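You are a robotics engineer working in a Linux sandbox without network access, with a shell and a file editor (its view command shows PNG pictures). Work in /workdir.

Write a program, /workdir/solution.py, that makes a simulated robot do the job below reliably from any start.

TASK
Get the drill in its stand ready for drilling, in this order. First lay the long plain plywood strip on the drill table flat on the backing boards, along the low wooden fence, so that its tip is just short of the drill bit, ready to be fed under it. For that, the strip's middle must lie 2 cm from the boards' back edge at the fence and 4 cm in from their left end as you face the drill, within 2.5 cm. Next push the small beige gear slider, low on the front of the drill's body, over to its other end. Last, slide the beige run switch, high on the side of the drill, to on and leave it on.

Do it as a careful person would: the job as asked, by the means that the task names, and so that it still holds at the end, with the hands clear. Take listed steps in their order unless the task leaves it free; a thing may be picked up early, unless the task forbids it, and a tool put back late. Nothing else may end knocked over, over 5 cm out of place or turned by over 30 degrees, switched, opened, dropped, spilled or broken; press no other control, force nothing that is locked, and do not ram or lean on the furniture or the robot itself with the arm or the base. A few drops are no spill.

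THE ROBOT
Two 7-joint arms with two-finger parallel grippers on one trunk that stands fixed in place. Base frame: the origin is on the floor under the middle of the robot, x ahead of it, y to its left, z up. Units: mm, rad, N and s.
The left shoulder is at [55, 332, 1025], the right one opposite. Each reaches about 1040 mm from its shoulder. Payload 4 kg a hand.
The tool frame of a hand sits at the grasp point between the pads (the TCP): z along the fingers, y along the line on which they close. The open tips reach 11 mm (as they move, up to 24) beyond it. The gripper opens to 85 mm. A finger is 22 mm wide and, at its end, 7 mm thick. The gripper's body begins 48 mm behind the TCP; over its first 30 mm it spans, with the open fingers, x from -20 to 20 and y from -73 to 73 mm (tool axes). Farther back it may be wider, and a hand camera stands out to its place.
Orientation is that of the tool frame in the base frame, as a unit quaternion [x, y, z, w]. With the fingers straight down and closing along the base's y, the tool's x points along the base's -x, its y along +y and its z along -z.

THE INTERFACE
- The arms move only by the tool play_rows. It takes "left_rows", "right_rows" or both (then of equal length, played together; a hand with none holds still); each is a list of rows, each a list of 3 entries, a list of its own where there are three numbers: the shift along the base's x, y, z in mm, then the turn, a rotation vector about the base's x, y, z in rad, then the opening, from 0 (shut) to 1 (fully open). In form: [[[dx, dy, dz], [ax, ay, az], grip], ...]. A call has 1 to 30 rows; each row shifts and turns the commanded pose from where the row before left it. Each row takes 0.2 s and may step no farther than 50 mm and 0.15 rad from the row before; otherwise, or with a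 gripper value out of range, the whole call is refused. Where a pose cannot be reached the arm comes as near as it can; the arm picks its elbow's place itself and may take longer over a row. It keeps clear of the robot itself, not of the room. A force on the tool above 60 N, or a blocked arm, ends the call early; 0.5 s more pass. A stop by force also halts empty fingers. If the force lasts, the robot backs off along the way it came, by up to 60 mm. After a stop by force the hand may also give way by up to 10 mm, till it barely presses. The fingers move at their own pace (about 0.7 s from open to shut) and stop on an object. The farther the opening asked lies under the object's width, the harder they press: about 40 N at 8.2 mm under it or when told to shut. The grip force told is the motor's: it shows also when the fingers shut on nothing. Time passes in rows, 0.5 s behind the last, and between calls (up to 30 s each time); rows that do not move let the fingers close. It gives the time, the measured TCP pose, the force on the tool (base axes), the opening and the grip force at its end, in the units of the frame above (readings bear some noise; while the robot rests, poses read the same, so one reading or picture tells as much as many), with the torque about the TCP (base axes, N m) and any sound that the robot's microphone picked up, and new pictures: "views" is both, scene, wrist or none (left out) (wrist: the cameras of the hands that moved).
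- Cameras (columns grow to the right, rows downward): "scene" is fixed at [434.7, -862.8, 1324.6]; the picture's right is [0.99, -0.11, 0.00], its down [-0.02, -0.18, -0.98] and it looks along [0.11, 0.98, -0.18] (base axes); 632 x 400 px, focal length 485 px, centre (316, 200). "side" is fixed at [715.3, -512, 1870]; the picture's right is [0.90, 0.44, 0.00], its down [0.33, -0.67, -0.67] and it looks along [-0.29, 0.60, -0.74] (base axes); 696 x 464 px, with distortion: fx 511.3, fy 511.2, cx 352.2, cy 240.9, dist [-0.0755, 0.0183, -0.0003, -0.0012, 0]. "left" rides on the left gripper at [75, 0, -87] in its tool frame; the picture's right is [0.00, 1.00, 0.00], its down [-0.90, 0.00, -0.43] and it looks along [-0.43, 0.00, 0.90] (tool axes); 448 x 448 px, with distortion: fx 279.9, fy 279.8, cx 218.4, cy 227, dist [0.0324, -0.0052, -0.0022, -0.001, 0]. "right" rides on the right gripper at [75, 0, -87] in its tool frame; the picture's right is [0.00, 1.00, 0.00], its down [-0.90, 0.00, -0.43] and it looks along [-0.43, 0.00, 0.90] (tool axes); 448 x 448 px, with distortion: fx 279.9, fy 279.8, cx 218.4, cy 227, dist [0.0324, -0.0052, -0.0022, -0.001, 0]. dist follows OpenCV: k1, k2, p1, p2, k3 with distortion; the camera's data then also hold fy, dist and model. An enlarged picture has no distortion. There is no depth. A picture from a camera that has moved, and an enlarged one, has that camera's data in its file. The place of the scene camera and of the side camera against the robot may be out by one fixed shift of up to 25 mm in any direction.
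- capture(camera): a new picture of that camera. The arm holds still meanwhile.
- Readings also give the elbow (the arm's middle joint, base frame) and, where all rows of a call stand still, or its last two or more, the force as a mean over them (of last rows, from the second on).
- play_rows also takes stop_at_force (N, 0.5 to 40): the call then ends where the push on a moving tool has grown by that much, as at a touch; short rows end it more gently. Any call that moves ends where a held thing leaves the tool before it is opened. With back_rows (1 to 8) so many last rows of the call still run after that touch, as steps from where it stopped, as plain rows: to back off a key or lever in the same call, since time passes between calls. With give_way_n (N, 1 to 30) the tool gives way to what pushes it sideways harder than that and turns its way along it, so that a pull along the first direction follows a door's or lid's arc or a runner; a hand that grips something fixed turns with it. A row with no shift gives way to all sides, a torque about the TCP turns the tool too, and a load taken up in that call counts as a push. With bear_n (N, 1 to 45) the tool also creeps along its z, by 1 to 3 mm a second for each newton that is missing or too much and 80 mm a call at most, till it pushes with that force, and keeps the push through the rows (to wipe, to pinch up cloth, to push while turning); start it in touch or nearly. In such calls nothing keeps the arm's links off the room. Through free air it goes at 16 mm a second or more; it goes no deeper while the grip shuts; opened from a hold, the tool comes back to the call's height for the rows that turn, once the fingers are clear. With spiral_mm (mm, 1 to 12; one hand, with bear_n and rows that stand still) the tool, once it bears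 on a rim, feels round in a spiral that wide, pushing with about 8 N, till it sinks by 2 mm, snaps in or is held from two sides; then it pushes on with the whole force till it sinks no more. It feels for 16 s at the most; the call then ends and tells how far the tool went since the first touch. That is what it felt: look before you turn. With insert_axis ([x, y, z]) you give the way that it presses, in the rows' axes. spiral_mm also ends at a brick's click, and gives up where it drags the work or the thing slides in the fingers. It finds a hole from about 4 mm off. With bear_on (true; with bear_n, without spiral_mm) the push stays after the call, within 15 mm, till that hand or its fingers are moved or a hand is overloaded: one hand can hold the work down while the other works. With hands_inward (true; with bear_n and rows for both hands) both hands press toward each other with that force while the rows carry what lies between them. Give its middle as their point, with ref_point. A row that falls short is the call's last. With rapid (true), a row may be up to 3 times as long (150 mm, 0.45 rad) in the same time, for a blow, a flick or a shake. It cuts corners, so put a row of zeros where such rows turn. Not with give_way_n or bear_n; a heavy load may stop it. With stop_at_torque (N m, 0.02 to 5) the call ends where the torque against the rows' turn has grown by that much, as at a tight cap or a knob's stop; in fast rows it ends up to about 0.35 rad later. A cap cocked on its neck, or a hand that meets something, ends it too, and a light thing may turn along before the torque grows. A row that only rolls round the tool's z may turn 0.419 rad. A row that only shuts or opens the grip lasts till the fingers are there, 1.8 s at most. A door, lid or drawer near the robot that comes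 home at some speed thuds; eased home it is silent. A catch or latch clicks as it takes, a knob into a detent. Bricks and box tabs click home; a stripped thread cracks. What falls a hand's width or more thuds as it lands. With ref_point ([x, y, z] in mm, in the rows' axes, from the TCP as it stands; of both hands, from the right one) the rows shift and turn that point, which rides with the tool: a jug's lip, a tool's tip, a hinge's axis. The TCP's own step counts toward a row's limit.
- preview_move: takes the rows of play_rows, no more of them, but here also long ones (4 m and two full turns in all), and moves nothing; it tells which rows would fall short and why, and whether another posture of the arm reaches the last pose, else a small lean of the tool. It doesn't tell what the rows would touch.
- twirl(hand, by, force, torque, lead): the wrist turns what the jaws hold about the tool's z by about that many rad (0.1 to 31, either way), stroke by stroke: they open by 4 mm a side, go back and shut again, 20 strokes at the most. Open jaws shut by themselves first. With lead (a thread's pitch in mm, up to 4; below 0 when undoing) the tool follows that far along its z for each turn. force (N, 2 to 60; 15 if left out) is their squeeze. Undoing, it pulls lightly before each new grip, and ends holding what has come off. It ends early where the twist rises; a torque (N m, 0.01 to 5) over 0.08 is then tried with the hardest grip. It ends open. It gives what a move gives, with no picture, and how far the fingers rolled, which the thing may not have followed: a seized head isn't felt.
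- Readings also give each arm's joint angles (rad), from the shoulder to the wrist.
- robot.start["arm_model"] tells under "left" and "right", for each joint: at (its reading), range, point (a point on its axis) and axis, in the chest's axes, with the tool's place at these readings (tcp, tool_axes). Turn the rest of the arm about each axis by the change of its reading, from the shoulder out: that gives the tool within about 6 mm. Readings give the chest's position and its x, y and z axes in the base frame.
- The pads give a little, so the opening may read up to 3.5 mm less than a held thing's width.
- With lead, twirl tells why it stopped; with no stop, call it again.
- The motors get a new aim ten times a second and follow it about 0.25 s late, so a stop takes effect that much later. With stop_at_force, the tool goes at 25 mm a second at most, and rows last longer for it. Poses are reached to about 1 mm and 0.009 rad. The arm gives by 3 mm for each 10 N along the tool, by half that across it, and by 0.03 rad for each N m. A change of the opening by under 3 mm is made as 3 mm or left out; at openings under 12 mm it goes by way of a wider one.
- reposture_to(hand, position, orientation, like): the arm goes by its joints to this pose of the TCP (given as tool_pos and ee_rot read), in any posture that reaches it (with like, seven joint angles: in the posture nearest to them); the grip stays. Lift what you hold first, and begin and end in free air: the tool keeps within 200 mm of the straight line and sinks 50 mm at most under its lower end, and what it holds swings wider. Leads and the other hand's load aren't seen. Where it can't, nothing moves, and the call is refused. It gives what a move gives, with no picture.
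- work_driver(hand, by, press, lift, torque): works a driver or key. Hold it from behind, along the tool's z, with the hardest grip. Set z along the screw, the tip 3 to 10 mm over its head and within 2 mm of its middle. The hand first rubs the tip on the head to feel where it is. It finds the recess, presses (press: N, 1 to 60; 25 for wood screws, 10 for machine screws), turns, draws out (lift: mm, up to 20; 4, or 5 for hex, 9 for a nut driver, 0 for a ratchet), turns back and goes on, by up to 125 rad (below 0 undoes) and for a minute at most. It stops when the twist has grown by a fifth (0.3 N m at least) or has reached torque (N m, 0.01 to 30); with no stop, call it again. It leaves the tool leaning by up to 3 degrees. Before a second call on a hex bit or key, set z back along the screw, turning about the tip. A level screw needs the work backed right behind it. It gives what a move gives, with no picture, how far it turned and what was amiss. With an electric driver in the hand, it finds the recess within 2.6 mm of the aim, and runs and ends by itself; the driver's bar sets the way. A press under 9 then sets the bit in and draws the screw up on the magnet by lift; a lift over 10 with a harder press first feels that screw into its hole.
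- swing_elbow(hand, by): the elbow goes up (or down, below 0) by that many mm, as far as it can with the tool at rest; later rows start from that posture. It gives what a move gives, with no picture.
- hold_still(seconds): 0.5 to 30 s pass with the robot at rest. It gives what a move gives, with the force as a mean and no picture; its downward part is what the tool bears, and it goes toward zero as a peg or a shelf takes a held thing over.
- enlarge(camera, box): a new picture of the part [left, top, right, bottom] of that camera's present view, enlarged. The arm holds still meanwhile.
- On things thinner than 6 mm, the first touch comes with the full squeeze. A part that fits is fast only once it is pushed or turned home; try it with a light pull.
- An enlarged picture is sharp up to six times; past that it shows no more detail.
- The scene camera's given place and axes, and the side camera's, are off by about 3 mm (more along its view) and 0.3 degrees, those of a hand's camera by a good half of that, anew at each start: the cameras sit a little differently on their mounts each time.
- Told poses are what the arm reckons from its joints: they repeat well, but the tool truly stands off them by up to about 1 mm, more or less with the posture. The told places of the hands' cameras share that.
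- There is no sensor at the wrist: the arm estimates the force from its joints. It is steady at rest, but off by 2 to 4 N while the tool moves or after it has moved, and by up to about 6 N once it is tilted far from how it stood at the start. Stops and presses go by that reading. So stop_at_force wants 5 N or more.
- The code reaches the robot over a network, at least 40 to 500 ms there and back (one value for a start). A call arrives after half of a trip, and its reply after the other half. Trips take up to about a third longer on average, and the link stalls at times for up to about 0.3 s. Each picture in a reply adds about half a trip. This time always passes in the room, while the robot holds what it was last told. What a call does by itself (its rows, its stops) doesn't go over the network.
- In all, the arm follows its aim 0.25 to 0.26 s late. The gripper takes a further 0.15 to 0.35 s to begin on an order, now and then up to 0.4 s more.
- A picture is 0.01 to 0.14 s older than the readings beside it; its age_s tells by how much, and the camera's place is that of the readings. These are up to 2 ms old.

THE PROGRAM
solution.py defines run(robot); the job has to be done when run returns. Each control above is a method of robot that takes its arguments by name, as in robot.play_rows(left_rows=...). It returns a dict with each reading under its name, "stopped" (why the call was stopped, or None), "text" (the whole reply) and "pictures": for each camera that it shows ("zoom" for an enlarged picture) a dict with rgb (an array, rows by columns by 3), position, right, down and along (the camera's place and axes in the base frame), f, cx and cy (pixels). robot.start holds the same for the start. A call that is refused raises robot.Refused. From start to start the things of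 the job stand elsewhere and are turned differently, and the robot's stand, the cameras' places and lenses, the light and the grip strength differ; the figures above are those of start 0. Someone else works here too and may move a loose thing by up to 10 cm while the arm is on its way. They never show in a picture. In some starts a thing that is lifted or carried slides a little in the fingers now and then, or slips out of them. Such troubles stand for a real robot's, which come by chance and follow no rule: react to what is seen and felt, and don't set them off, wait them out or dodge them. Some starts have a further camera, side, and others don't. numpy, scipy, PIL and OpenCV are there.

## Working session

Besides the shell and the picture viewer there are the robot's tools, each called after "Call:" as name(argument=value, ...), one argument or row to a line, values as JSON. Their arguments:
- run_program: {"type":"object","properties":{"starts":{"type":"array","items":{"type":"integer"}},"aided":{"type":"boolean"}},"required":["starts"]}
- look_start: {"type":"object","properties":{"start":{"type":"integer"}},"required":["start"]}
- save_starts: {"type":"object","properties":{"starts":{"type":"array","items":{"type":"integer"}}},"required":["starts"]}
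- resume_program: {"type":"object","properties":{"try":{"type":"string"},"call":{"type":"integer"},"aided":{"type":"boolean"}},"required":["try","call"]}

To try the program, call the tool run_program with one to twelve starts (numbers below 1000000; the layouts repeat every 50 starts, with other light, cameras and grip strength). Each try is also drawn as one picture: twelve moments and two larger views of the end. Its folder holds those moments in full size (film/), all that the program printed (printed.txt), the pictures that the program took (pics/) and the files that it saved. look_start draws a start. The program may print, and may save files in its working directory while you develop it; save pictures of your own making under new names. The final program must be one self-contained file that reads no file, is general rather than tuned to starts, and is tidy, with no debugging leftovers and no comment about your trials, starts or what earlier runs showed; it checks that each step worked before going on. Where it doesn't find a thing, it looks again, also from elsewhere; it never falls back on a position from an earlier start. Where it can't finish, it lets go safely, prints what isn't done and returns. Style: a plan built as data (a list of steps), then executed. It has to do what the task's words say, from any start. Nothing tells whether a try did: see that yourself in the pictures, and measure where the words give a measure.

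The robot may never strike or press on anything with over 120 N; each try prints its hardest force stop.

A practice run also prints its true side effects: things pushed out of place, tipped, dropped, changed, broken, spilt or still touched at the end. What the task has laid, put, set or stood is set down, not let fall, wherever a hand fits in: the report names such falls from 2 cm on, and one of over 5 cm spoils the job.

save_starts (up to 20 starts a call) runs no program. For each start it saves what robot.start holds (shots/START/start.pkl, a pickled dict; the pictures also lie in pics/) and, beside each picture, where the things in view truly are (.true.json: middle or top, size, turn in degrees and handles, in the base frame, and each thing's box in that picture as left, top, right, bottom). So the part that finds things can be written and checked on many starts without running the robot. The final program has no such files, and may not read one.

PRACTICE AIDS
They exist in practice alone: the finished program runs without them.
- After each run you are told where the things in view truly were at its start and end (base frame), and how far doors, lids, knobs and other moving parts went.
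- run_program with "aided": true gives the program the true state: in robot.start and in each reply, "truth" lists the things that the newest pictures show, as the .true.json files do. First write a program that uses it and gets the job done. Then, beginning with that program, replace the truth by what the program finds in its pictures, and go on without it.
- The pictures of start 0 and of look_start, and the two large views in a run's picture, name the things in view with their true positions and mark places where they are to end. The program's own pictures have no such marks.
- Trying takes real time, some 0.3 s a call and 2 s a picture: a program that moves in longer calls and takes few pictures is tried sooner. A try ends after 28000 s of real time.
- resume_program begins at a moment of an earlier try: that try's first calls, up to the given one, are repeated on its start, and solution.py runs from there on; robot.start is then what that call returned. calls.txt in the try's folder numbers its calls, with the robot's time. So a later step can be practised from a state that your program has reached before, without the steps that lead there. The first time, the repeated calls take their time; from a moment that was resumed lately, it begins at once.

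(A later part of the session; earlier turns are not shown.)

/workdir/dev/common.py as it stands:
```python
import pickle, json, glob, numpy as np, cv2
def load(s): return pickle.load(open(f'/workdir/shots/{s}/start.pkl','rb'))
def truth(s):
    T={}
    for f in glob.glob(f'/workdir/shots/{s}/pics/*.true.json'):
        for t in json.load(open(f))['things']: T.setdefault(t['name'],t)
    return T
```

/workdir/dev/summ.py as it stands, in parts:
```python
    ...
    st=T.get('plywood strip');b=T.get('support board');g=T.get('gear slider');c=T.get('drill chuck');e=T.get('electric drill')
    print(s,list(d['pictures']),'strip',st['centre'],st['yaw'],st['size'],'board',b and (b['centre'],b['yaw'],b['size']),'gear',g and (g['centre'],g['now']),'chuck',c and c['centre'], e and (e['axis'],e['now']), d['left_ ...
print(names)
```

```bash
cd /workdir/dev; cat > mont.py <<'E'
from common import *
import sys
def mont(ims,n):
    while len(ims)%n: ims.append(np.zeros_like(ims[0]))
    return np.vstack([np.hstack(ims[i:i+n]) for i in range(0,len(ims),n)])
if __name__=='__main__':
  for c,sz,n in (('scene',(420,280),4),('side',(420,280),4),('left',(336,336),5)):
    ims=[]
    for s in range(20):
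        im=cv2.resize(load(s)['pictures'][c]['rgb'][:,:,::-1],sz,interpolation=cv2.INTER_AREA)
        cv2.putText(im,str(s),(5,25),0,0.8,(0,255,0),2); ims.append(im)
    cv2.imwrite(f'm_{c}.png',mont(ims,n))
E
python3 mont.py
python3 - <<'E'
from common import *
seen={}
for s in range(40):
    T=truth(s)
    for k,v in T.items():
        if k not in seen: seen[k]=1; print(s,T['plywood strip']['centre'],v)
for s in range(40):
    d=load(s)['pictures']
    print(s,[(c,d[c]['position'].round().tolist(),d[c]['rgb'].shape[:2],round(d[c]['f'])) for c in ('scene','side')], d['left']['rgb'].shape, d['left']['f'])
E
```

```text
0 [550.0, 190.0, 850.0] {'name': 'plywood strip', 'centre': [550.0, 190.0, 850.0], 'size': [533.0, 38.0, 15.0], 'yaw': -57.0, 'tilt': 0, 'foot_top_z': [843.0, 858.0], 'box': [394, 221, 458, 411]}
0 [550.0, 190.0, 850.0] {'name': 'support board', 'centre': [547.0, 289.0, 834.0], 'size': [171.0, 137.0, 18.0], 'yaw': -57.0, 'tilt': 0, 'foot_top_z': [825.0, 843.0], 'box': [401, 248, 469, 310]}
0 [550.0, 190.0, 850.0] {'name': 'gear slider', 'centre': [691.0, 84.0, 1091.0], 'handles': [[690.0, 82.0, 1091.0]], 'moves': 'slides', 'axis': [0.0, 0.0, 1.0], 'now': -0.0, 'shut_open': [0.0, 22.0], 'box': [478, 290, 492, 306]}
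0 [550.0, 190.0, 850.0] {'name': 'electric drill', 'centre': [739.0, 163.0, 1120.0], 'moves': 'slides', 'axis': [-0.84, -0.55, 0.0], 'now': -0.0, 'shut_open': [0.0, 48.0], 'box': [460, 174, 683, 327]}
0 [550.0, 190.0, 850.0] {'name': 'orange clamp lever', 'centre': [772.0, 257.0, 1104.0], 'handles': [[762.0, 256.0, 1116.0]], 'moves': 'turns', 'axis': [-0.55, 0.84, 0.0], 'pivot': [781.0, 258.0, 1093.0], 'now': -0.0, 'shut_open': [0.0, 80.0], 'box': [546, 237, 559, 255]}
0 [550.0, 190.0, 850.0] {'name': 'chuck sleeve', 'centre': [713.0, 120.0, 990.0], 'handles': [[713.0, 120.0, 989.0]], 'moves': 'turns', 'axis': [0.0, 0.0, 1.0], 'pivot': [713.0, 120.0, 957.0], 'now': 0.0, 'shut_open': [0.0, 180.0], 'box': [481, 322, 497, 329]}
0 [550.0, 190.0, 850.0] {'name': 'drill chuck', 'centre': [713.0, 120.0, 981.0], 'moves': 'turns', 'axis': [0.0, 0.0, -1.0], 'pivot': [713.0, 120.0, 957.0], 'now': 0.0, 'shut_open': [0.0, 360.0]}
0 [550.0, 190.0, 850.0] {'name': 'clear case lid', 'centre': [138.0, 696.0, 1015.0], 'handles': [[74.0, 702.0, 1020.0]], 'moves': 'turns', 'axis': [0.0, 0.0, 1.0], 'pivot': [202.0, 716.0, 1010.0], 'now': 0.0, 'shut_open': [0.0, 120.0], 'box': [339, 70, 372, 119]}
1 [325.0, 594.0, 850.0] {'name': 'drill run switch', 'centre': [452.0, 658.0, 1236.0], 'handles': [[449.0, 658.0, 1236.0]], 'moves': 'slides', 'axis': [-0.24, 0.97, 0.0], 'now': 0.0, 'shut_open': [0.0, 16.0], 'box': [174, 173, 181, 182]}
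1 [325.0, 594.0, 850.0] {'name': 'drill bit', 'centre': [490.0, 660.0, 920.0], 'size': [10.0, 10.0, 113.0], 'yaw': -45.0, 'tilt': 0, 'foot_top_z': [864.0, 977.0], 'box': [208, 265, 215, 276]}
1 [325.0, 594.0, 850.0] {'name': 'drill trigger', 'centre': [473.0, 727.0, 1243.0], 'handles': [[473.0, 728.0, 1234.0]], 'moves': 'slides', 'axis': [0.0, 0.0, 1.0], 'now': -0.0, 'shut_open': [0.0, 7.0], 'box': [130, 183, 147, 195]}
1 [325.0, 594.0, 850.0] {'name': 'backing board', 'centre': [494.0, 611.0, 834.0], 'size': [319.0, 137.0, 18.0], 'yaw': -12.0, 'tilt': 0, 'foot_top_z': [825.0, 843.0], 'box': [206, 217, 264, 331]}
1 [325.0, 594.0, 850.0] {'name': 'clamp trigger', 'centre': [617.0, 672.0, 999.0], 'handles': [[612.0, 651.0, 1019.0]], 'moves': 'turns', 'axis': [0.98, -0.21, 0.0], 'pivot': [624.0, 704.0, 956.0], 'now': -0.0, 'shut_open': [0.0, 14.0], 'box': [157, 218, 163, 229]}
1 [325.0, 594.0, 850.0] {'name': 'bar clamp', 'centre': [619.0, 683.0, 898.0], 'size': [22.0, 196.0, 79.0], 'yaw': -12.0, 'tilt': 0, 'foot_top_z': [858.0, 938.0], 'box': [137, 214, 214, 251]}
2 [325.0, 594.0, 850.0] {'name': 'drill carriage', 'centre': [504.0, 851.0, 1035.0], 'moves': 'slides', 'axis': [0.0, 0.0, -1.0], 'now': -0.0, 'shut_open': [0.0, 27.0], 'box': [607, 209, 674, 269]}
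2 [325.0, 594.0, 850.0] {'name': 'boom crank', 'centre': [440.0, 927.0, 978.0], 'handles': [[441.0, 944.0, 919.0]], 'moves': 'turns', 'axis': [0.98, -0.21, 0.0], 'pivot': [437.0, 924.0, 990.0], 'now': -0.0, 'shut_open': [0.0, 280.0], 'box': [626, 208, 638, 220]}
2 [325.0, 594.0, 850.0] {'name': 'feed lever', 'centre': [577.0, 803.0, 1098.0], 'handles': [[575.0, 758.0, 1202.0]], 'moves': 'turns', 'axis': [0.98, -0.21, 0.0], 'pivot': [573.0, 804.0, 1098.0], 'now': -0.0, 'shut_open': [0.0, 100.0], 'box': [613, 220, 706, 290]}
2 [325.0, 594.0, 850.0] {'name': 'drill fence', 'centre': [501.0, 727.0, 852.0], 'handles': [[322.0, 725.0, 885.0]], 'moves': 'slides', 'axis': [0.21, 0.98, 0.0], 'now': 0.0, 'shut_open': [0.0, 20.0], 'box': [508, 218, 640, 418]}
3 [550.0, 190.0, 850.0] {'name': 'dowel pin', 'centre': [164.0, 708.0, 998.0], 'size': [40.0, 10.0, 10.0], 'yaw': 0.0, 'tilt': 0, 'foot_top_z': [993.0, 1003.0], 'box': [230, 167, 243, 169]}
8 [600.0, 190.0, 850.0] {'name': 'wooden roller', 'centre': [40.0, 510.0, 910.0], 'size': [35.0, 35.0, 60.0], 'yaw': -31.0, 'tilt': 0, 'foot_top_z': [880.0, 940.0]}
0 [('scene', [435.0, -863.0, 1325.0], (400, 632), 485), ('side', [715.0, -512.0, 1870.0], (464, 696), 511)] (448, 448, 3) 279.9
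1 [('scene', [927.0, -546.0, 1353.0], (400, 632), 550), ('side', [-235.0, 774.0, 1866.0], (464, 696), 477)] (448, 448, 3) 279.9
2 [('scene', [728.0, -626.0, 1478.0], (400, 632), 455), ('side', [839.0, -104.0, 1973.0], (464, 696), 512)] (448, 448, 3) 279.9
3 [('scene', [158.0, 879.0, 1346.0], (400, 632), 380), ('side', [462.0, -921.0, 1992.0], (464, 696), 596)] (448, 448, 3) 279.9
4 [('scene', [-194.0, 516.0, 1531.0], (400, 632), 364), ('side', [298.0, 829.0, 1601.0], (464, 696), 387)] (448, 448, 3) 279.9
5 [('scene', [987.0, -928.0, 1356.0], (400, 632), 550), ('side', [897.0, -244.0, 1848.0], (464, 696), 474)] (448, 448, 3) 279.9
6 [('scene', [579.0, -839.0, 1426.0], (400, 632), 457), ('side', [153.0, 770.0, 1609.0], (464, 696), 388)] (448, 448, 3) 279.9
7 [('scene', [-504.0, 777.0, 1510.0], (400, 632), 366), ('side', [1214.0, -332.0, 2030.0], (464, 696), 596)] (448, 448, 3) 279.9
8 [('scene', [608.0, -818.0, 1492.0], (400, 632), 451), ('side', [184.0, -698.0, 2126.0], (464, 696), 596)] (448, 448, 3) 279.9
9 [('scene', [564.0, -1514.0, 1775.0], (400, 632), 550), ('side', [755.0, -697.0, 2179.0], (464, 696), 596)] (448, 448, 3) 279.9
10 [('scene', [421.0, -837.0, 1403.0], (400, 632), 485), ('side', [462.0, -876.0, 2036.0], (464, 696), 596)] (448, 448, 3) 279.9
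11 [('scene', [461.0, -865.0, 1298.0], (400, 632), 488), ('side', [623.0, -874.0, 2042.0], (464, 696), 596)] (448, 448, 3) 279.9
12 [('scene', [433.0, -793.0, 1524.0], (400, 632), 498), ('side', [306.0, 750.0, 1763.0], (464, 696), 434)] (448, 448, 3) 279.9
13 [('scene', [566.0, -819.0, 1482.0], (400, 632), 478), ('side', [757.0, -728.0, 2161.0], (464, 696), 596)] (448, 448, 3) 279.9
14 [('scene', [565.0, -1167.0, 1554.0], (400, 632), 550), ('side', [358.0, 750.0, 1739.0], (464, 696), 431)] (448, 448, 3) 279.9
15 [('scene', [490.0, -1210.0, 1377.0], (400, 632), 550), ('side', [353.0, -512.0, 1869.0], (464, 696), 580)] (448, 448, 3) 279.9
16 [('scene', [482.0, -813.0, 1498.0], (400, 632), 473), ('side', [437.0, -809.0, 2099.0], (464, 696), 596)] (448, 448, 3) 279.9
17 [('scene', [616.0, -1153.0, 1586.0], (400, 632), 550), ('side', [616.0, -496.0, 1903.0], (464, 696), 462)] (448, 448, 3) 279.9
18 [('scene', [-637.0, 414.0, 1511.0], (400, 632), 433), ('side', [909.0, -395.0, 1692.0], (464, 696), 474)] (448, 448, 3) 279.9
19 [('scene', [306.0, -837.0, 1352.0], (400, 632), 494), ('side', [653.0, -559.0, 1847.0], (464, 696), 473)] (448, 448, 3) 279.9
20 [('scene', [372.0, 892.0, 1479.0], (400, 632), 329), ('side', [456.0, -757.0, 1611.0], (464, 696), 522)] (448, 448, 3) 279.9
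21 [('scene', [481.0, -810.0, 1507.0], (400, 632), 473), ('side', [242.0, 707.0, 1723.0], (464, 696), 419)] (448, 448, 3) 279.9
22 [('scene', [558.0, -867.0, 1319.0], (400, 632), 471), ('side', [289.0, -504.0, 1854.0], (464, 696), 592)] (448, 448, 3) 279.9
23 [('scene', [206.0, 829.0, 1499.0], (400, 632), 332), ('side', [721.0, -539.0, 1859.0], (464, 696), 509)] (448, 448, 3) 279.9
24 [('scene', [378.0, 905.0, 1445.0], (400, 632), 326), ('side', [634.0, -585.0, 1834.0], (464, 696), 466)] (448, 448, 3) 279.9
25 [('scene', [119.0, 810.0, 1434.0], (400, 632), 332), ('side', [552.0, -530.0, 1885.0], (464, 696), 543)] (448, 448, 3) 279.9
26 [('scene', [819.0, -938.0, 1617.0], (400, 632), 550), ('side', [1368.0, -362.0, 1811.0], (464, 696), 596)] (448, 448, 3) 279.9
27 [('scene', [247.0, 893.0, 1354.0], (400, 632), 324), ('side', [748.0, -746.0, 2142.0], (464, 696), 596)] (448, 448, 3) 279.9
28 [('scene', [350.0, 903.0, 1433.0], (400, 632), 326), ('side', [680.0, -641.0, 1769.0], (464, 696), 490)] (448, 448, 3) 279.9
29 [('scene', [685.0, -837.0, 1412.0], (400, 632), 446), ('side', [912.0, -676.0, 2151.0], (464, 696), 596)] (448, 448, 3) 279.9
30 [('scene', [159.0, 809.0, 1492.0], (400, 632), 333), ('side', [396.0, -552.0, 1848.0], (464, 696), 562)] (448, 448, 3) 279.9
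31 [('scene', [313.0, -833.0, 1376.0], (400, 632), 491), ('side', [600.0, -553.0, 1861.0], (464, 696), 453)] (448, 448, 3) 279.9
32 [('scene', [992.0, -500.0, 1329.0], (400, 632), 530), ('side', [1170.0, -50.0, 2205.0], (464, 696), 596)] (448, 448, 3) 279.9
33 [('scene', [660.0, -846.0, 1362.0], (400, 632), 452), ('side', [343.0, -563.0, 1837.0], (464, 696), 559)] (448, 448, 3) 279.9
34 [('scene', [393.0, -1109.0, 1677.0], (400, 632), 550), ('side', [272.0, 718.0, 1724.0], (464, 696), 420)] (448, 448, 3) 279.9
35 [('scene', [134.0, 779.0, 1526.0], (400, 632), 337), ('side', [548.0, -710.0, 1696.0], (464, 696), 514)] (448, 448, 3) 279.9
36 [('scene', [696.0, -845.0, 1372.0], (400, 632), 448), ('side', [338.0, -441.0, 1916.0], (464, 696), 596)] (448, 448, 3) 279.9
37 [('scene', [587.0, -860.0, 1352.0], (400, 632), 464), ('side', [206.0, -677.0, 2150.0], (464, 696), 596)] (448, 448, 3) 279.9
38 [('scene', [174.0, 833.0, 1452.0], (400, 632), 330), ('side', [703.0, -537.0, 1865.0], (464, 696), 502)] (448, 448, 3) 279.9
39 [('scene', [577.0, -806.0, 1523.0], (400, 632), 455), ('side', [107.0, 748.0, 2122.0], (464, 696), 596)] (448, 448, 3) 279.9
```

View /workdir/dev/m_scene.png

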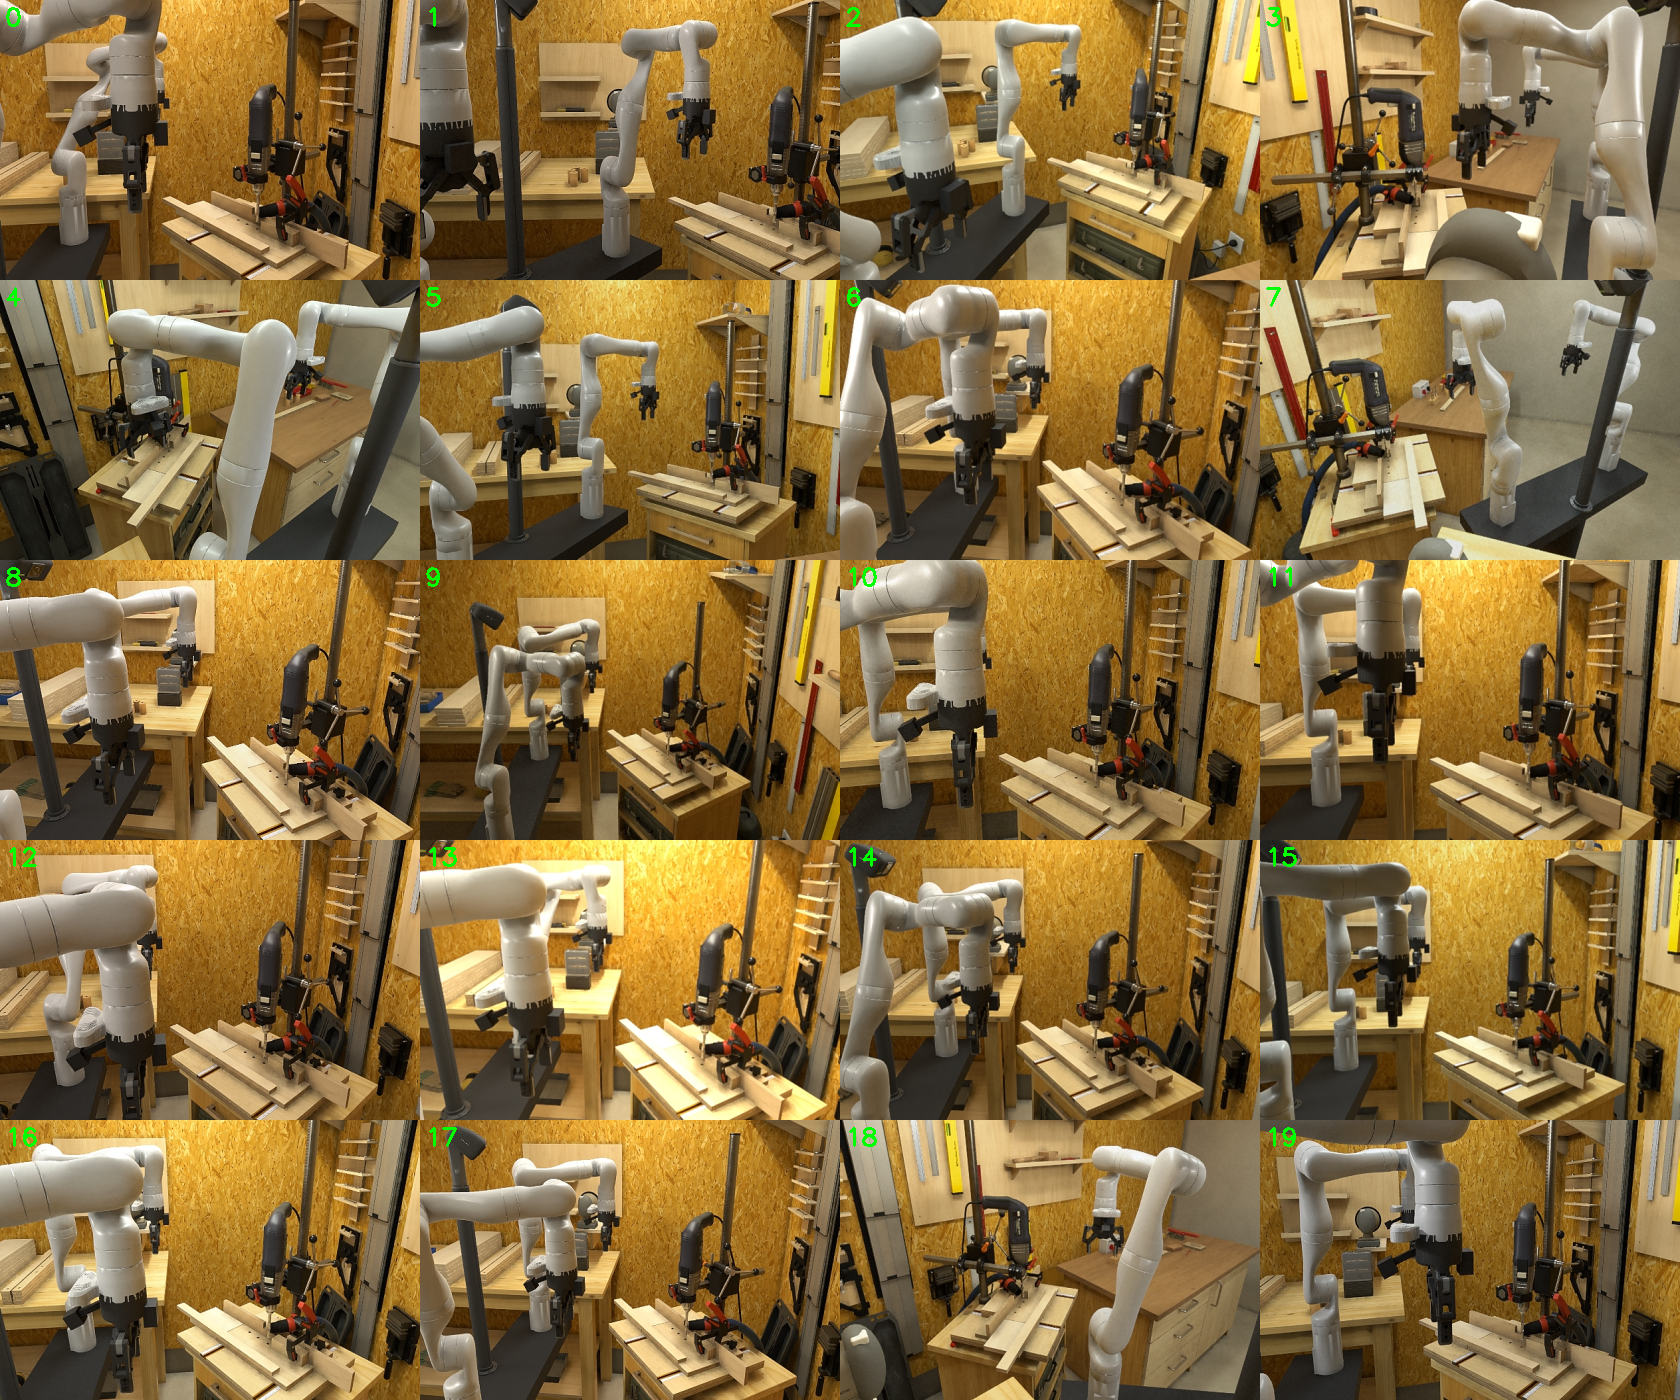

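View /workdir/dev/m_left.png

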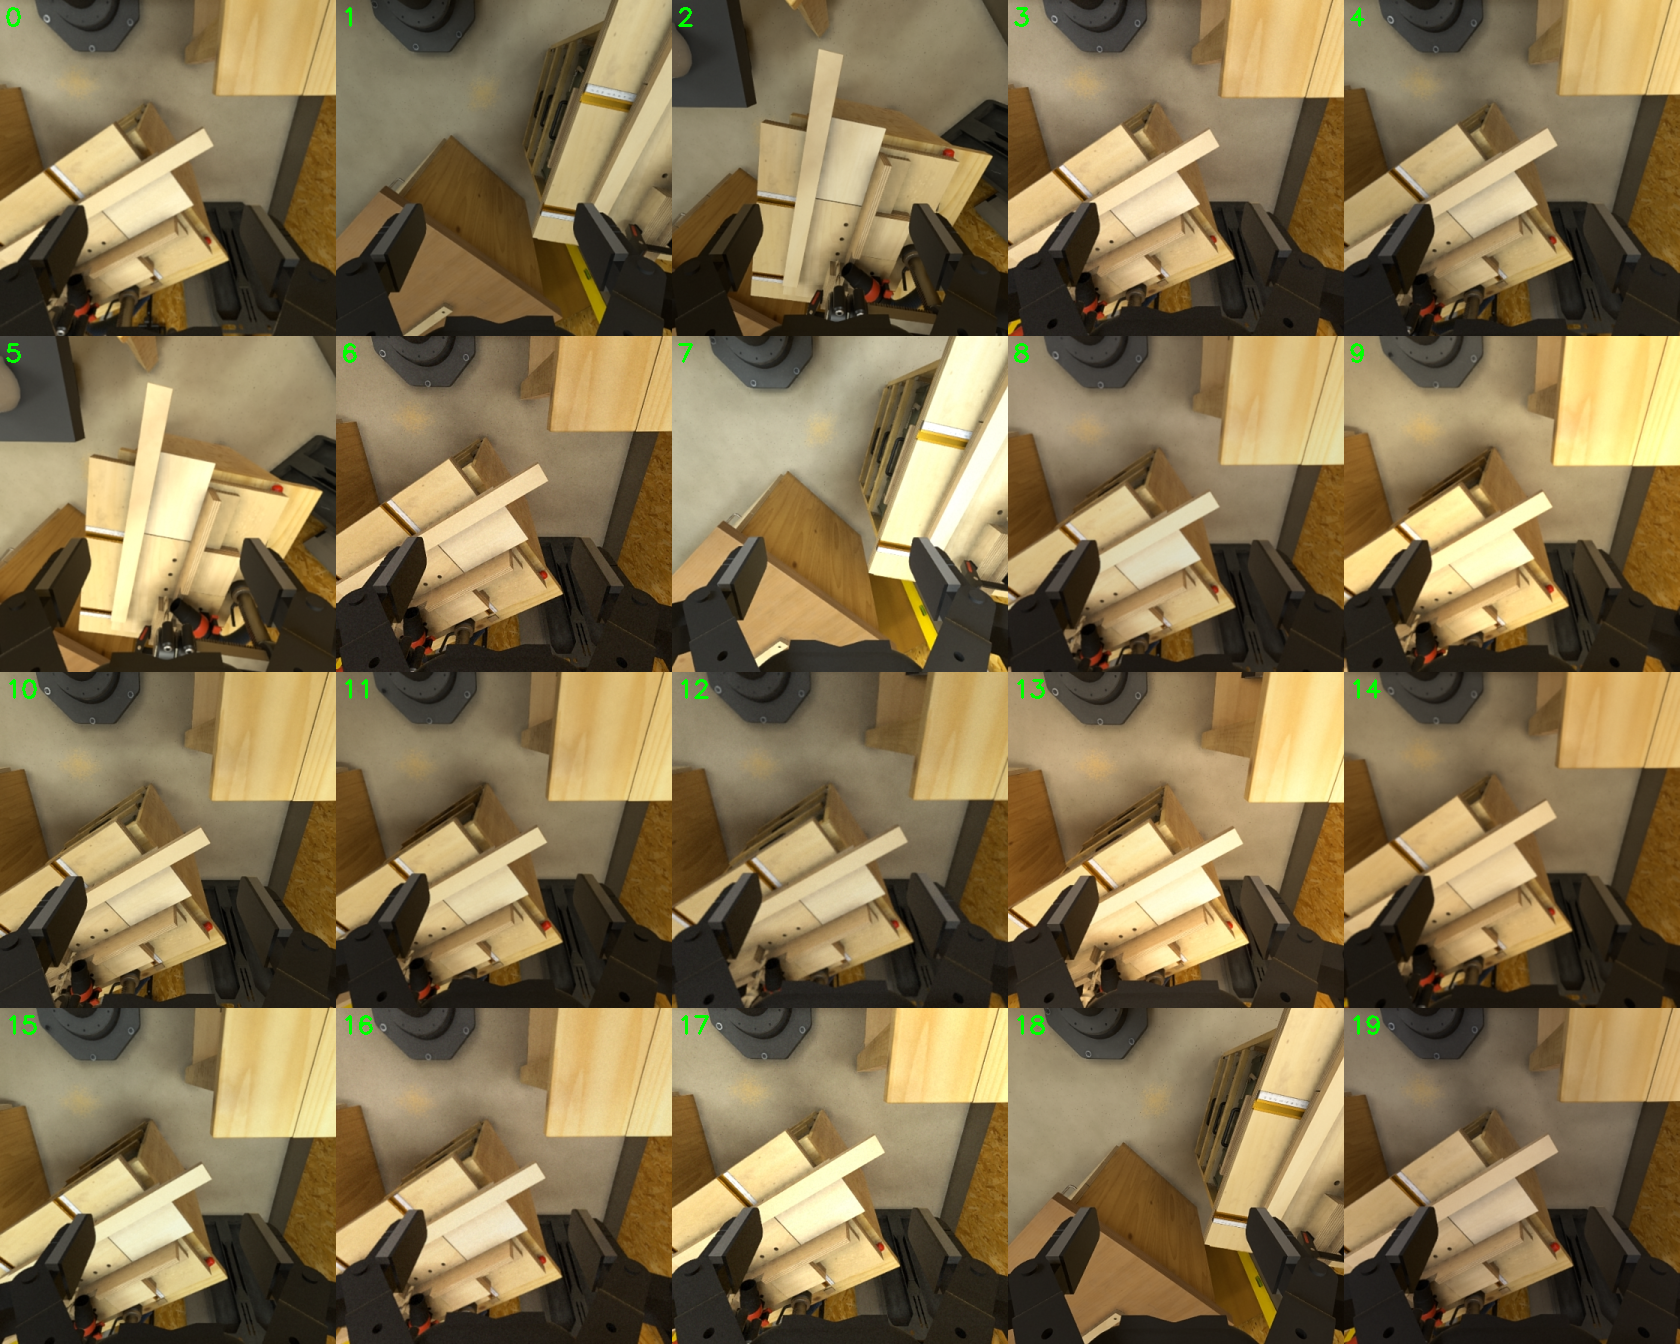

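```bash
cd /workdir/dev; python3 - <<'E'
from common import *
ims=[]
for s,c,b in ((1,'scene',(370,90,632,400)),(3,'scene',(20,90,282,400)),(7,'scene',(0,90,262,400))):
    im=load(s)['pictures'][c]['rgb'][b[1]:b[3],b[0]:b[2],::-1]
    ims.append(cv2.resize(im,None,fx=2.5,fy=2.5,interpolation=cv2.INTER_CUBIC))
cv2.imwrite('a.png',np.hstack(ims))
from mont import mont
ims=[]
for s in (1,2,4,6,12,14):
    ims.append(load(s)['pictures']['side']['rgb'][:,:,::-1])
cv2.imwrite('b.png',mont(ims,2))
E
```

```text
(no output)
```

View /workdir/dev/a.png

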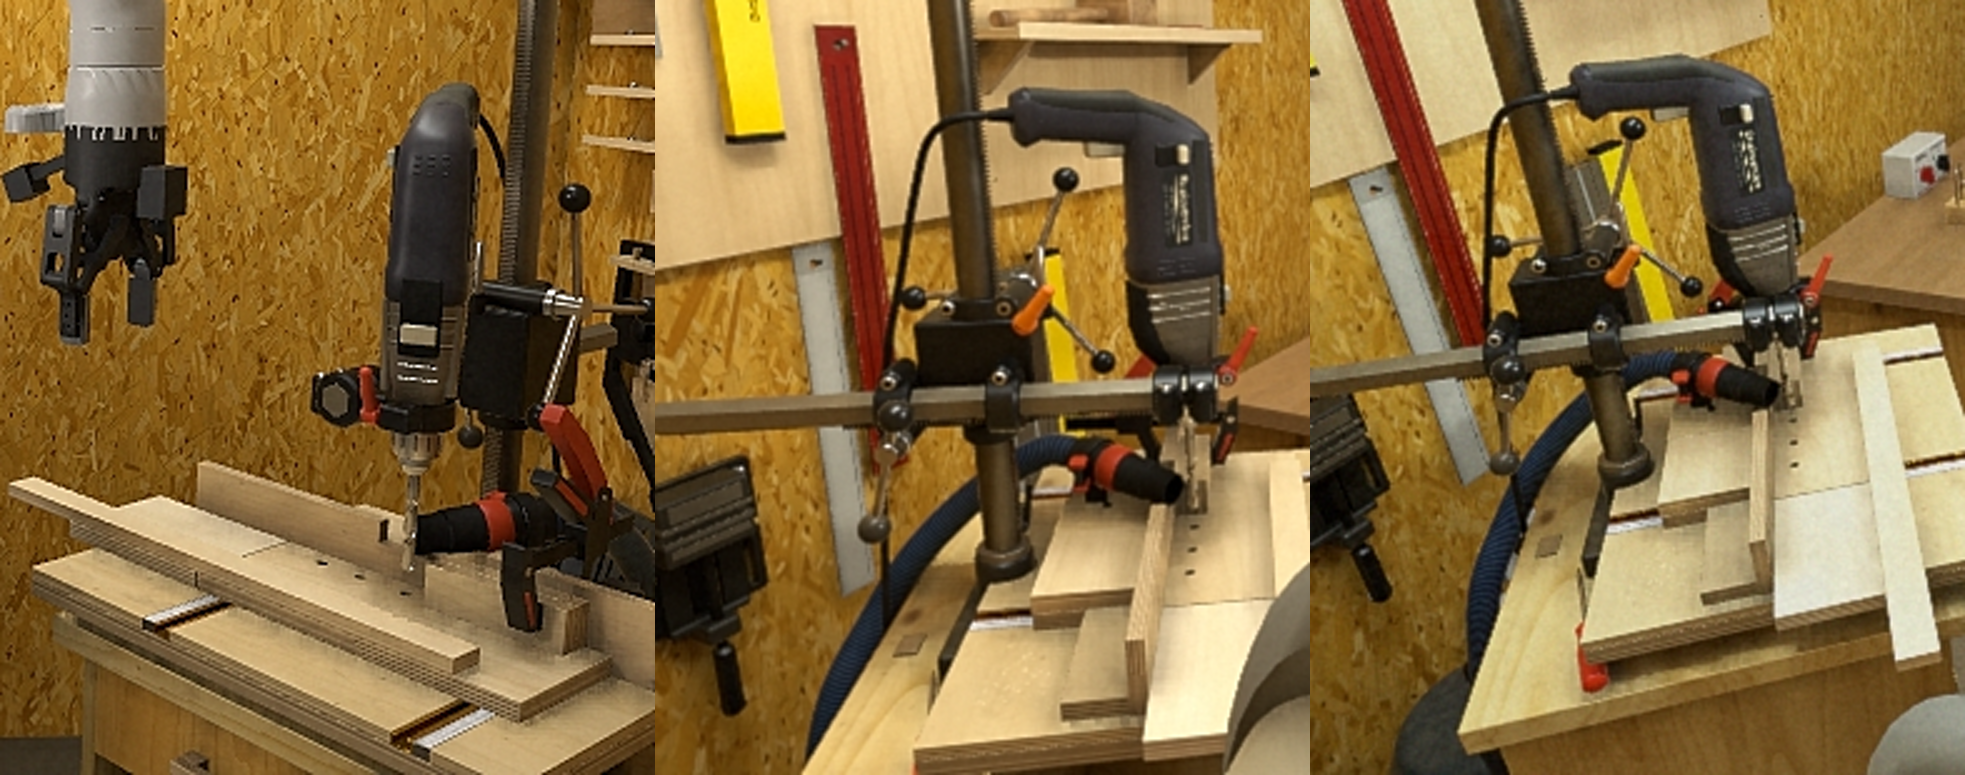

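View /workdir/dev/b.png

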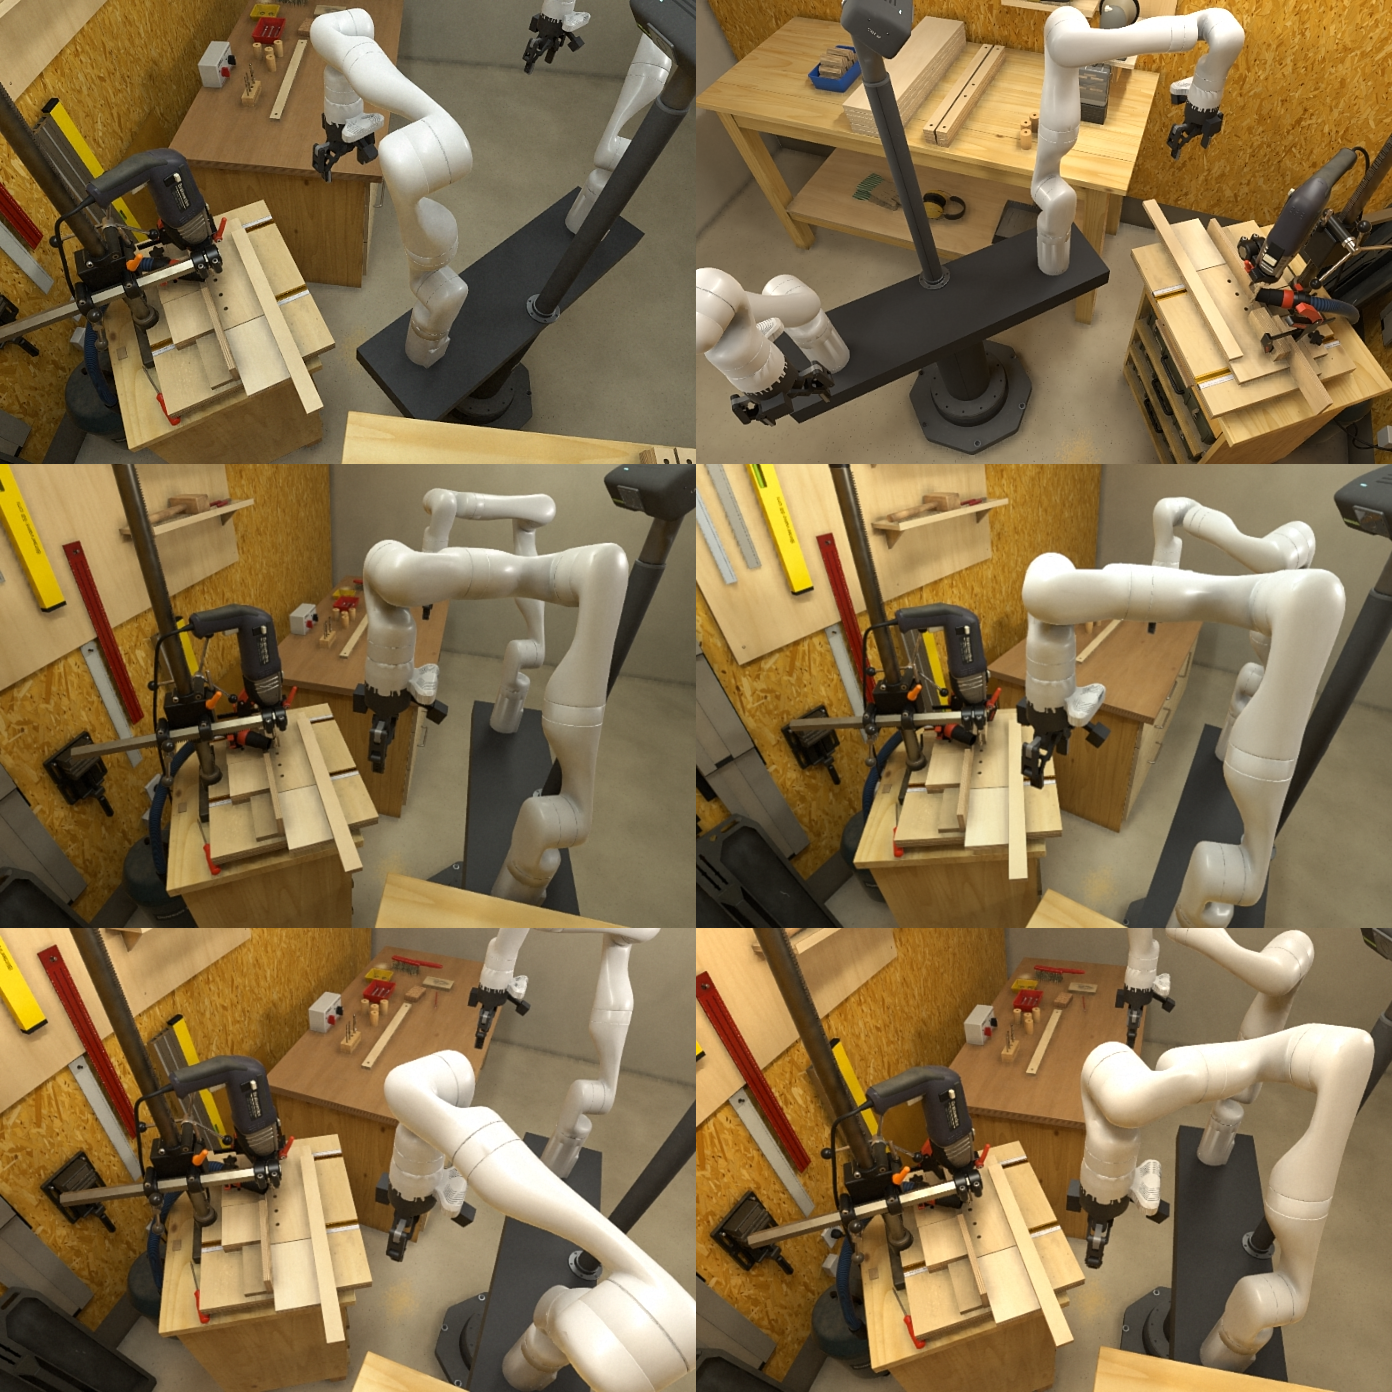

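```bash
cd /workdir/dev; cat > kin.py <<'E'
import numpy as np
from scipy.spatial.transform import Rotation as Rot
class Arm:
    def __init__(s,start,hand='left'):
        m=start['arm_model'][hand]; C=np.array(start['chest axes']).T; c=np.array(start['chest position'])
        s.at=np.array(m['at']); s.range=np.array(m['range'])
        s.pt=np.array(m['point'])@C.T+c; s.ax=np.array(m['axis'])@C.T
        s.ax/=np.linalg.norm(s.ax,axis=1)[:,None]
        s.tcp=C@np.array(m['tcp'])+c; s.R=Rot.from_matrix(C@np.array(m['tool_axes']).T).as_matrix()
    def fk(s,q):
        R=np.eye(3);t=np.zeros(3);P=[];A=[]
        Rs=Rot.from_rotvec(s.ax*(np.asarray(q)-s.at)[:,None]).as_matrix()
        for i in range(7):
            p=R@s.pt[i]+t; P.append(p);A.append(R@s.ax[i])
            R=R@Rs[i]; t=p-R@s.pt[i]
        return R@s.tcp+t,R@s.R,np.array(P),np.array(A)
    def ik(s,p,R,q,it=60,null=True):
        q=np.array(q,float)
        for k in range(it):
            t,Rt,P,A=s.fk(q)
            e=np.r_[(p-t)/300,Rot.from_matrix(R@Rt.T).as_rotvec()]
            if np.linalg.norm(e)<1e-3: return q
            J=np.vstack([np.cross(A,t-P).T/300,A.T])
            d=J.T@np.linalg.solve(J@J.T+1e-3*np.eye(6),e)
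            d*=min(1,0.4/np.abs(d).max())
            q=q+d
            q[[0,2,4,6]]=(q[[0,2,4,6]]+np.pi)%(2*np.pi)-np.pi
            q=np.clip(q,s.range[:,0],s.range[:,1])
        return None
E
cat > /workdir/solution.py <<'E'
import numpy as np, pickle, os, sys
from scipy.spatial.transform import Rotation as Rot
def unit(v): v=np.array(v,float); return v/np.linalg.norm(v)
def frame(z,xhint):
    z=unit(z); x=unit(np.array(xhint)-z*np.dot(xhint,z)); return np.c_[x,np.cross(z,x),z]
class H:
    def __init__(s,robot): s.r=robot; s.last=robot.start; s.g=1.0
    def pose(s): return np.array(s.last['left_tool_pos']),Rot.from_quat(s.last['left_ee_rot']).as_matrix()
    def go(s,p,R,g=None,**kw):
        p0,R0=s.pose(); g=s.g if g is None else g; s.g=g
        d=np.array(p)-p0; w=Rot.from_matrix(R@R0.T).as_rotvec()
        n=int(max(1,np.ceil(np.linalg.norm(d)/35),np.ceil(np.linalg.norm(w)/0.12)))
        rows=[[(d/n).tolist(),(w/n).tolist(),g]]*n
        s.last=s.r.play_rows(left_rows=rows,**kw)
        p1,R1=s.pose()
        print('go',np.round(p),'err',np.round(p1-p,1),np.round(Rot.from_matrix(R@R1.T).magnitude(),3),s.last['stopped'],s.last['left_joint angles'],s.last['left_elbow'])
        return s.last
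def run(robot):
    print(os.getcwd(), robot.start.keys())
    T={t['name']:t for t in robot.start['truth']} if isinstance(robot.start['truth'],list) else robot.start['truth']
    print(T['support board'])
    b=T['support board']; yaw=np.radians(b['yaw'])
    S=Rot.from_rotvec([0,0,yaw]).as_matrix(); o=np.array([*b['centre'][:2],0])-S@[-232.2,-47.2,0]
    h=H(robot)
    def at(p,z,x,**kw): return h.go(o+S@np.array(p,float),S@frame(z,x),**kw)
    r=at([-300,-60,1130],[0,0,-1],[-1,0,0],views='wrist')
    print(r['text'])
    r=at([-280,-40,1000],[0,0,-1],[-1,0,0],views='wrist')
    r=at([-280,-40,1100],[0,0,-1],[-1,0,0])
    r=at([-220,-120,1100],[0.6,0.3,-1],[-1,0,0],views='wrist')
    r=at([-200,-120,1200],[0.9,0.44,-0.5],[-1,0,0],views='wrist')
    z=robot.enlarge(camera='left',box=[112,112,336,336]); print(z['text'], {k:v for k,v in z['pictures']['zoom'].items() if k!='rgb'}, z['pictures']['zoom']['rgb'].shape)
    r=at([-60,-200,1200],[0.4,0.9,-0.5],[0,0,-1],views='wrist')
    r=at([20,-180,1100],[0,1,-0.5],[0,0,-1],views='wrist')
    robot.enlarge(camera='left',box=[112,112,336,336])
    robot.capture(camera='scene')
E
```

```text
(no output)
```

Call:
run_program(
  starts=[0],
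  aided=true,
)

```text
start 0: the program ran to its end; ended at 15 s after 10 calls; force stops 0; side effects: none; picture: runs/003_start0/film.png
truly, at the start (base frame, mm): plywood strip middle [550.0, 190.0, 850.0], turned -57.0 degrees; support board middle [547.0, 289.0, 834.0], turned -57.0 degrees; gear slider middle [691.0, 84.0, 1091.0], slid to -0.0 (shut 0.0, open 22.0); electric drill middle [739.0, 163.0, 1120.0], slid to -0.0 (shut 0.0, open 48.0); orange clamp lever middle [772.0, 257.0, 1104.0], turned to -0.0 degrees (shut 0.0, open 80.0); chuck sleeve middle [713.0, 120.0, 990.0], turned to 0.0 degrees (shut 0.0, open 180.0); drill chuck middle [713.0, 120.0, 981.0], turned to 0.0 degrees (shut 0.0, open 360.0); clear case lid middle [138.0, 696.0, 1015.0], turned to 0.0 degrees (shut 0.0, open 120.0)
truly, at the end (base frame, mm): plywood strip middle [550.0, 190.0, 850.0], turned -57.0 degrees; support board middle [547.0, 289.0, 834.0], turned -57.0 degrees; gear slider middle [691.0, 84.0, 1091.0], slid to -0.0 (shut 0.0, open 22.0); drill run switch middle [685.0, 146.0, 1236.0], slid to 0.0 (shut 0.0, open 16.0); chuck sleeve middle [713.0, 120.0, 990.0], turned to 0.0 degrees (shut 0.0, open 180.0); drill chuck middle [713.0, 120.0, 981.0], turned to 0.0 degrees (shut 0.0, open 360.0); electric drill middle [739.0, 163.0, 1120.0], slid to -0.0 (shut 0.0, open 48.0); drill bit middle [713.0, 120.0, 920.0], turned -90.0 degrees; clamp trigger middle [811.0, 39.0, 999.0], turned to -0.0 degrees (shut 0.0, open 14.0); bar clamp middle [821.0, 45.0, 898.0], turned -57.0 degrees; backing board middle [682.0, 83.0, 834.0], turned -57.0 degrees; clamp jaw middle [823.0, 47.0, 934.0], slid to 50.2 (shut 0.0, open 100.0); stop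 block middle [765.0, 49.0, 863.0], turned -57.0 degrees; orange clamp lever middle [772.0, 257.0, 1104.0], turned to -0.0 degrees (shut 0.0, open 80.0); clamp release button middle [858.0, 70.0, 937.0], slid to -0.0 (shut 0.0, open 4.0); feed lever middle [876.0, 159.0, 1098.0], turned to -0.0 degrees (shut 0.0, open 100.0)
truly, parts that move: gear slider slides from 0 (shut) to 22 (open) mm: -0 at the start, -0 to -0 on the way, -0 at the end; electric drill slides from 0 (shut) to 48 (open) mm: -0 at the start, -0 to -0 on the way, -0 at the end; orange clamp lever turns from 0 (shut) to 80 (open) degrees: -0 at the start, -0 to -0 on the way, -0 at the end; chuck sleeve turns from 0 (shut) to 180 (open) degrees: 0 at the start, 0 to 0 on the way, 0 at the end; drill chuck turns from 0 (shut) to 360 (open) degrees: 0 at the start, 0 to 0 on the way, 0 at the end; clear case lid turns from 0 (shut) to 120 (open) degrees: 0 at the start, 0 to 0 on the way, 0 at the end; drill carriage slides from 0 (shut) to 27 (open) mm: -0 at the start, -0 to -0 on the way, -0 at the end; boom crank turns from 0 (shut) to 280 (open) degrees: -0 at the start, -0 to -0 on the way, -0 at the end
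ht_tool_pos', 'right_ee_rot', 'right_contact_force', 'right_torque', 'right_gripper_width', 'right_grasp_force', 'right_joint angles', 'right_elbow', 'chest position', 'chest axes', 'truth', 'pictures', 'arm_model'])
{'name': 'support board', 'centre': [547.0, 289.0, 834.0], 'size': [171.0, 137.0, 18.0], 'yaw': -57.0, 'tilt': 0, 'foot_top_z': [825.0, 843.0]}
go [ 499.  339. 1130.] err [-25.2  -1.7  -0.4] 0.196 None [-0.703, 0.908, -1.969, 1.29, 0.962, 2.051, 3.061] [301.0, 553.0, 1288.9]
clock: 2.2
left_tool_pos: [474.1, 337.2, 1129.6]
left_ee_rot: [0.389, 0.921, 0.0, 0.001]
left_contact_force: [-0.5, 0.3, 0.0]
left_torque: [0.05, -0.17, -0.02]
left_gripper_width: 85.3
left_grasp_force: 0.0
left_joint angles: [-0.703, 0.908, -1.969, 1.29, 0.962, 2.051, 3.061]
left_elbow: [301.0, 553.0, 1288.9]
left hand out of reach, approached as far as the arm can: row 8 (row 8: joint 6, 7 at its end (1 is at the shoulder); short by 11.0 mm and 0.087 rad)
right_tool_pos: [374.3, -334.5, 1129.1]
right_ee_rot: [-0.002, 1.0, 0.0, 0.001]
right_contact_force: [-0.2, 0.1, 0.0]
right_torque: [0.02, 0.07, 0.02]
right_gripper_width: 85.3
right_grasp_force: 0.0
right_joint angles: [-1.913, -0.386, -1.332, 1.567, -0.377, 1.66, -2.574]
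right_elbow: [105.0, -171.9, 1412.1]
left joints allow a turn about the tool's z of: [0.0, -6.283]
chest position: [-0.1, 0.0, 1024.7]
chest axes: [[1.0, 0.0, -0.0001], [0.0, 1.0, 0.0], [0.0001, 0.0, 1.0]]
go [ 527.  333. 1000.] err [-22.6   1.1  51.2] 0.088 None [-0.641, 1.129, -2.037, 1.424, 1.155, 2.047, 3.056] [353.9, 568.0, 1210.0]
go [ 527.  333. 1100.] err [-22.8   0.1 -47.9] 0.088 None [-0.639, 1.127, -2.037, 1.422, 1.154, 2.047, 3.054] [353.8, 566.8, 1211.1]
go [ 493.  239. 1100.] err [ 0.4 -0.6  0.8] 0.005 None [-0.773, 1.119, -2.311, 1.878, 1.304, 1.642, 2.882] [318.2, 604.1, 1212.9]
go [ 503.  222. 1200.] err [0.1 1.4 0.2] 0.006 None [-0.862, 1.19, -2.536, 2.08, 1.599, 1.461, 3.047] [299.8, 637.1, 1185.1]
2.01 times; it has an f, cx and cy of its own {'position': array([ 445.7,  322.7, 1194.8]), 'right': array([0.6316, 0.4092, 0.6585]), 'down': array([-0.4364, -0.5144,  0.7382]), 'along': array([ 0.6409, -0.7536, -0.1463]), 'f': 562.3, 'cx': 212.5, 'cy': 229.3, 'age_s': 0.028} (448, 448, 3)
go [ 513.   61. 1200.] err [-0.6 -1.2 -0.4] 0.005 None [0.079, 0.562, -1.515, 1.717, 1.628, 1.74, 1.309] [279.1, 324.0, 1384.0]
go [ 573.    5. 1100.] err [0.  0.2 0.5] 0.008 None [0.649, 0.799, -0.784, 1.264, 1.545, 1.81, 1.127] [302.0, 155.0, 1321.9]
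```

```bash
cd /workdir/runs/003_start0; ls . pics film; cat calls.txt; head -c 600 printed.txt; cd /workdir/dev; cat > show.py <<'E'
import sys,glob,cv2,numpy as np
from mont import mont
d=sys.argv[1]; pat=sys.argv[2] if len(sys.argv)>2 else '*'; sz=int(sys.argv[3]) if len(sys.argv)>3 else 560; n=int(sys.argv[4]) if len(sys.argv)>4 else 3
fs=sorted(f for p in pat.split(',') for f in glob.glob(f'{d}/pics/{p}.png'))
ims=[]
for f in fs:
    im=cv2.imread(f); k=sz/max(im.shape[:2]); im=cv2.resize(im,None,fx=k,fy=k,interpolation=cv2.INTER_CUBIC if k>1 else cv2.INTER_AREA)
    o=np.zeros((sz,sz,3),np.uint8); o[:im.shape[0],:im.shape[1]]=im[:sz,:sz]
    cv2.putText(o,f.split('/')[-1],(5,20),0,0.6,(0,255,0),2); ims.append(o)
cv2.imwrite('/workdir/dev/show.png',mont(ims,n))
E
python3 show.py ../runs/003_start0 '00[1-9]*,01*'
```

```text
.:
calls.txt
film
film.png
pics
printed.txt
solution.py

film:
00_0s.png
01_0s.png
02_7s.png
03_7s.png
04_7s.png
05_12s.png
06_12s.png
07_14s.png
08_14s.png
09_14s.png
10_15s.png
11_15s.png

pics:
000_left.json
000_left.png
000_right.json
000_right.png
000_scene.json
000_scene.png
000_side.json
000_side.png
001_left.json
001_left.png
002_left.json
002_left.png
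004_left.json
004_left.png
006_left.json
006_left.png
007_zoom.json
007_zoom.png
008_left.json
008_left.png
010_left.json
010_left.png
011_zoom.json
011_zoom.png
012_scene.json
012_scene.png
1 2.2 s play_rows
2 3.9 s play_rows
3 4.9 s play_rows
4 6.8 s play_rows
5 8.6 s play_rows
6 9.0 s enlarge
7 12.1 s play_rows
8 13.7 s play_rows
9 14.1 s enlarge
10 14.4 s capture
/workdir/runs/003_start0 dict_keys(['stopped', 'text', 'clock', 'left_tool_pos', 'left_ee_rot', 'left_contact_force', 'left_torque', 'left_gripper_width', 'left_grasp_force', 'left_joint angles', 'left_elbow', 'right_tool_pos', 'right_ee_rot', 'right_contact_force', 'right_torque', 'right_gripper_width', 'right_grasp_force', 'right_joint angles', 'right_elbow', 'chest position', 'chest axes', 'truth', 'pictures', 'arm_model'])
{'name': 'support board', 'centre': [547.0, 289.0, 834.0], 'size': [171.0, 137.0, 18.0], 'yaw': -57.0, 'tilt': 0, 'foot_top_z': [825.0, 843.0]}
go [ 499.  339. 1130.] er
```

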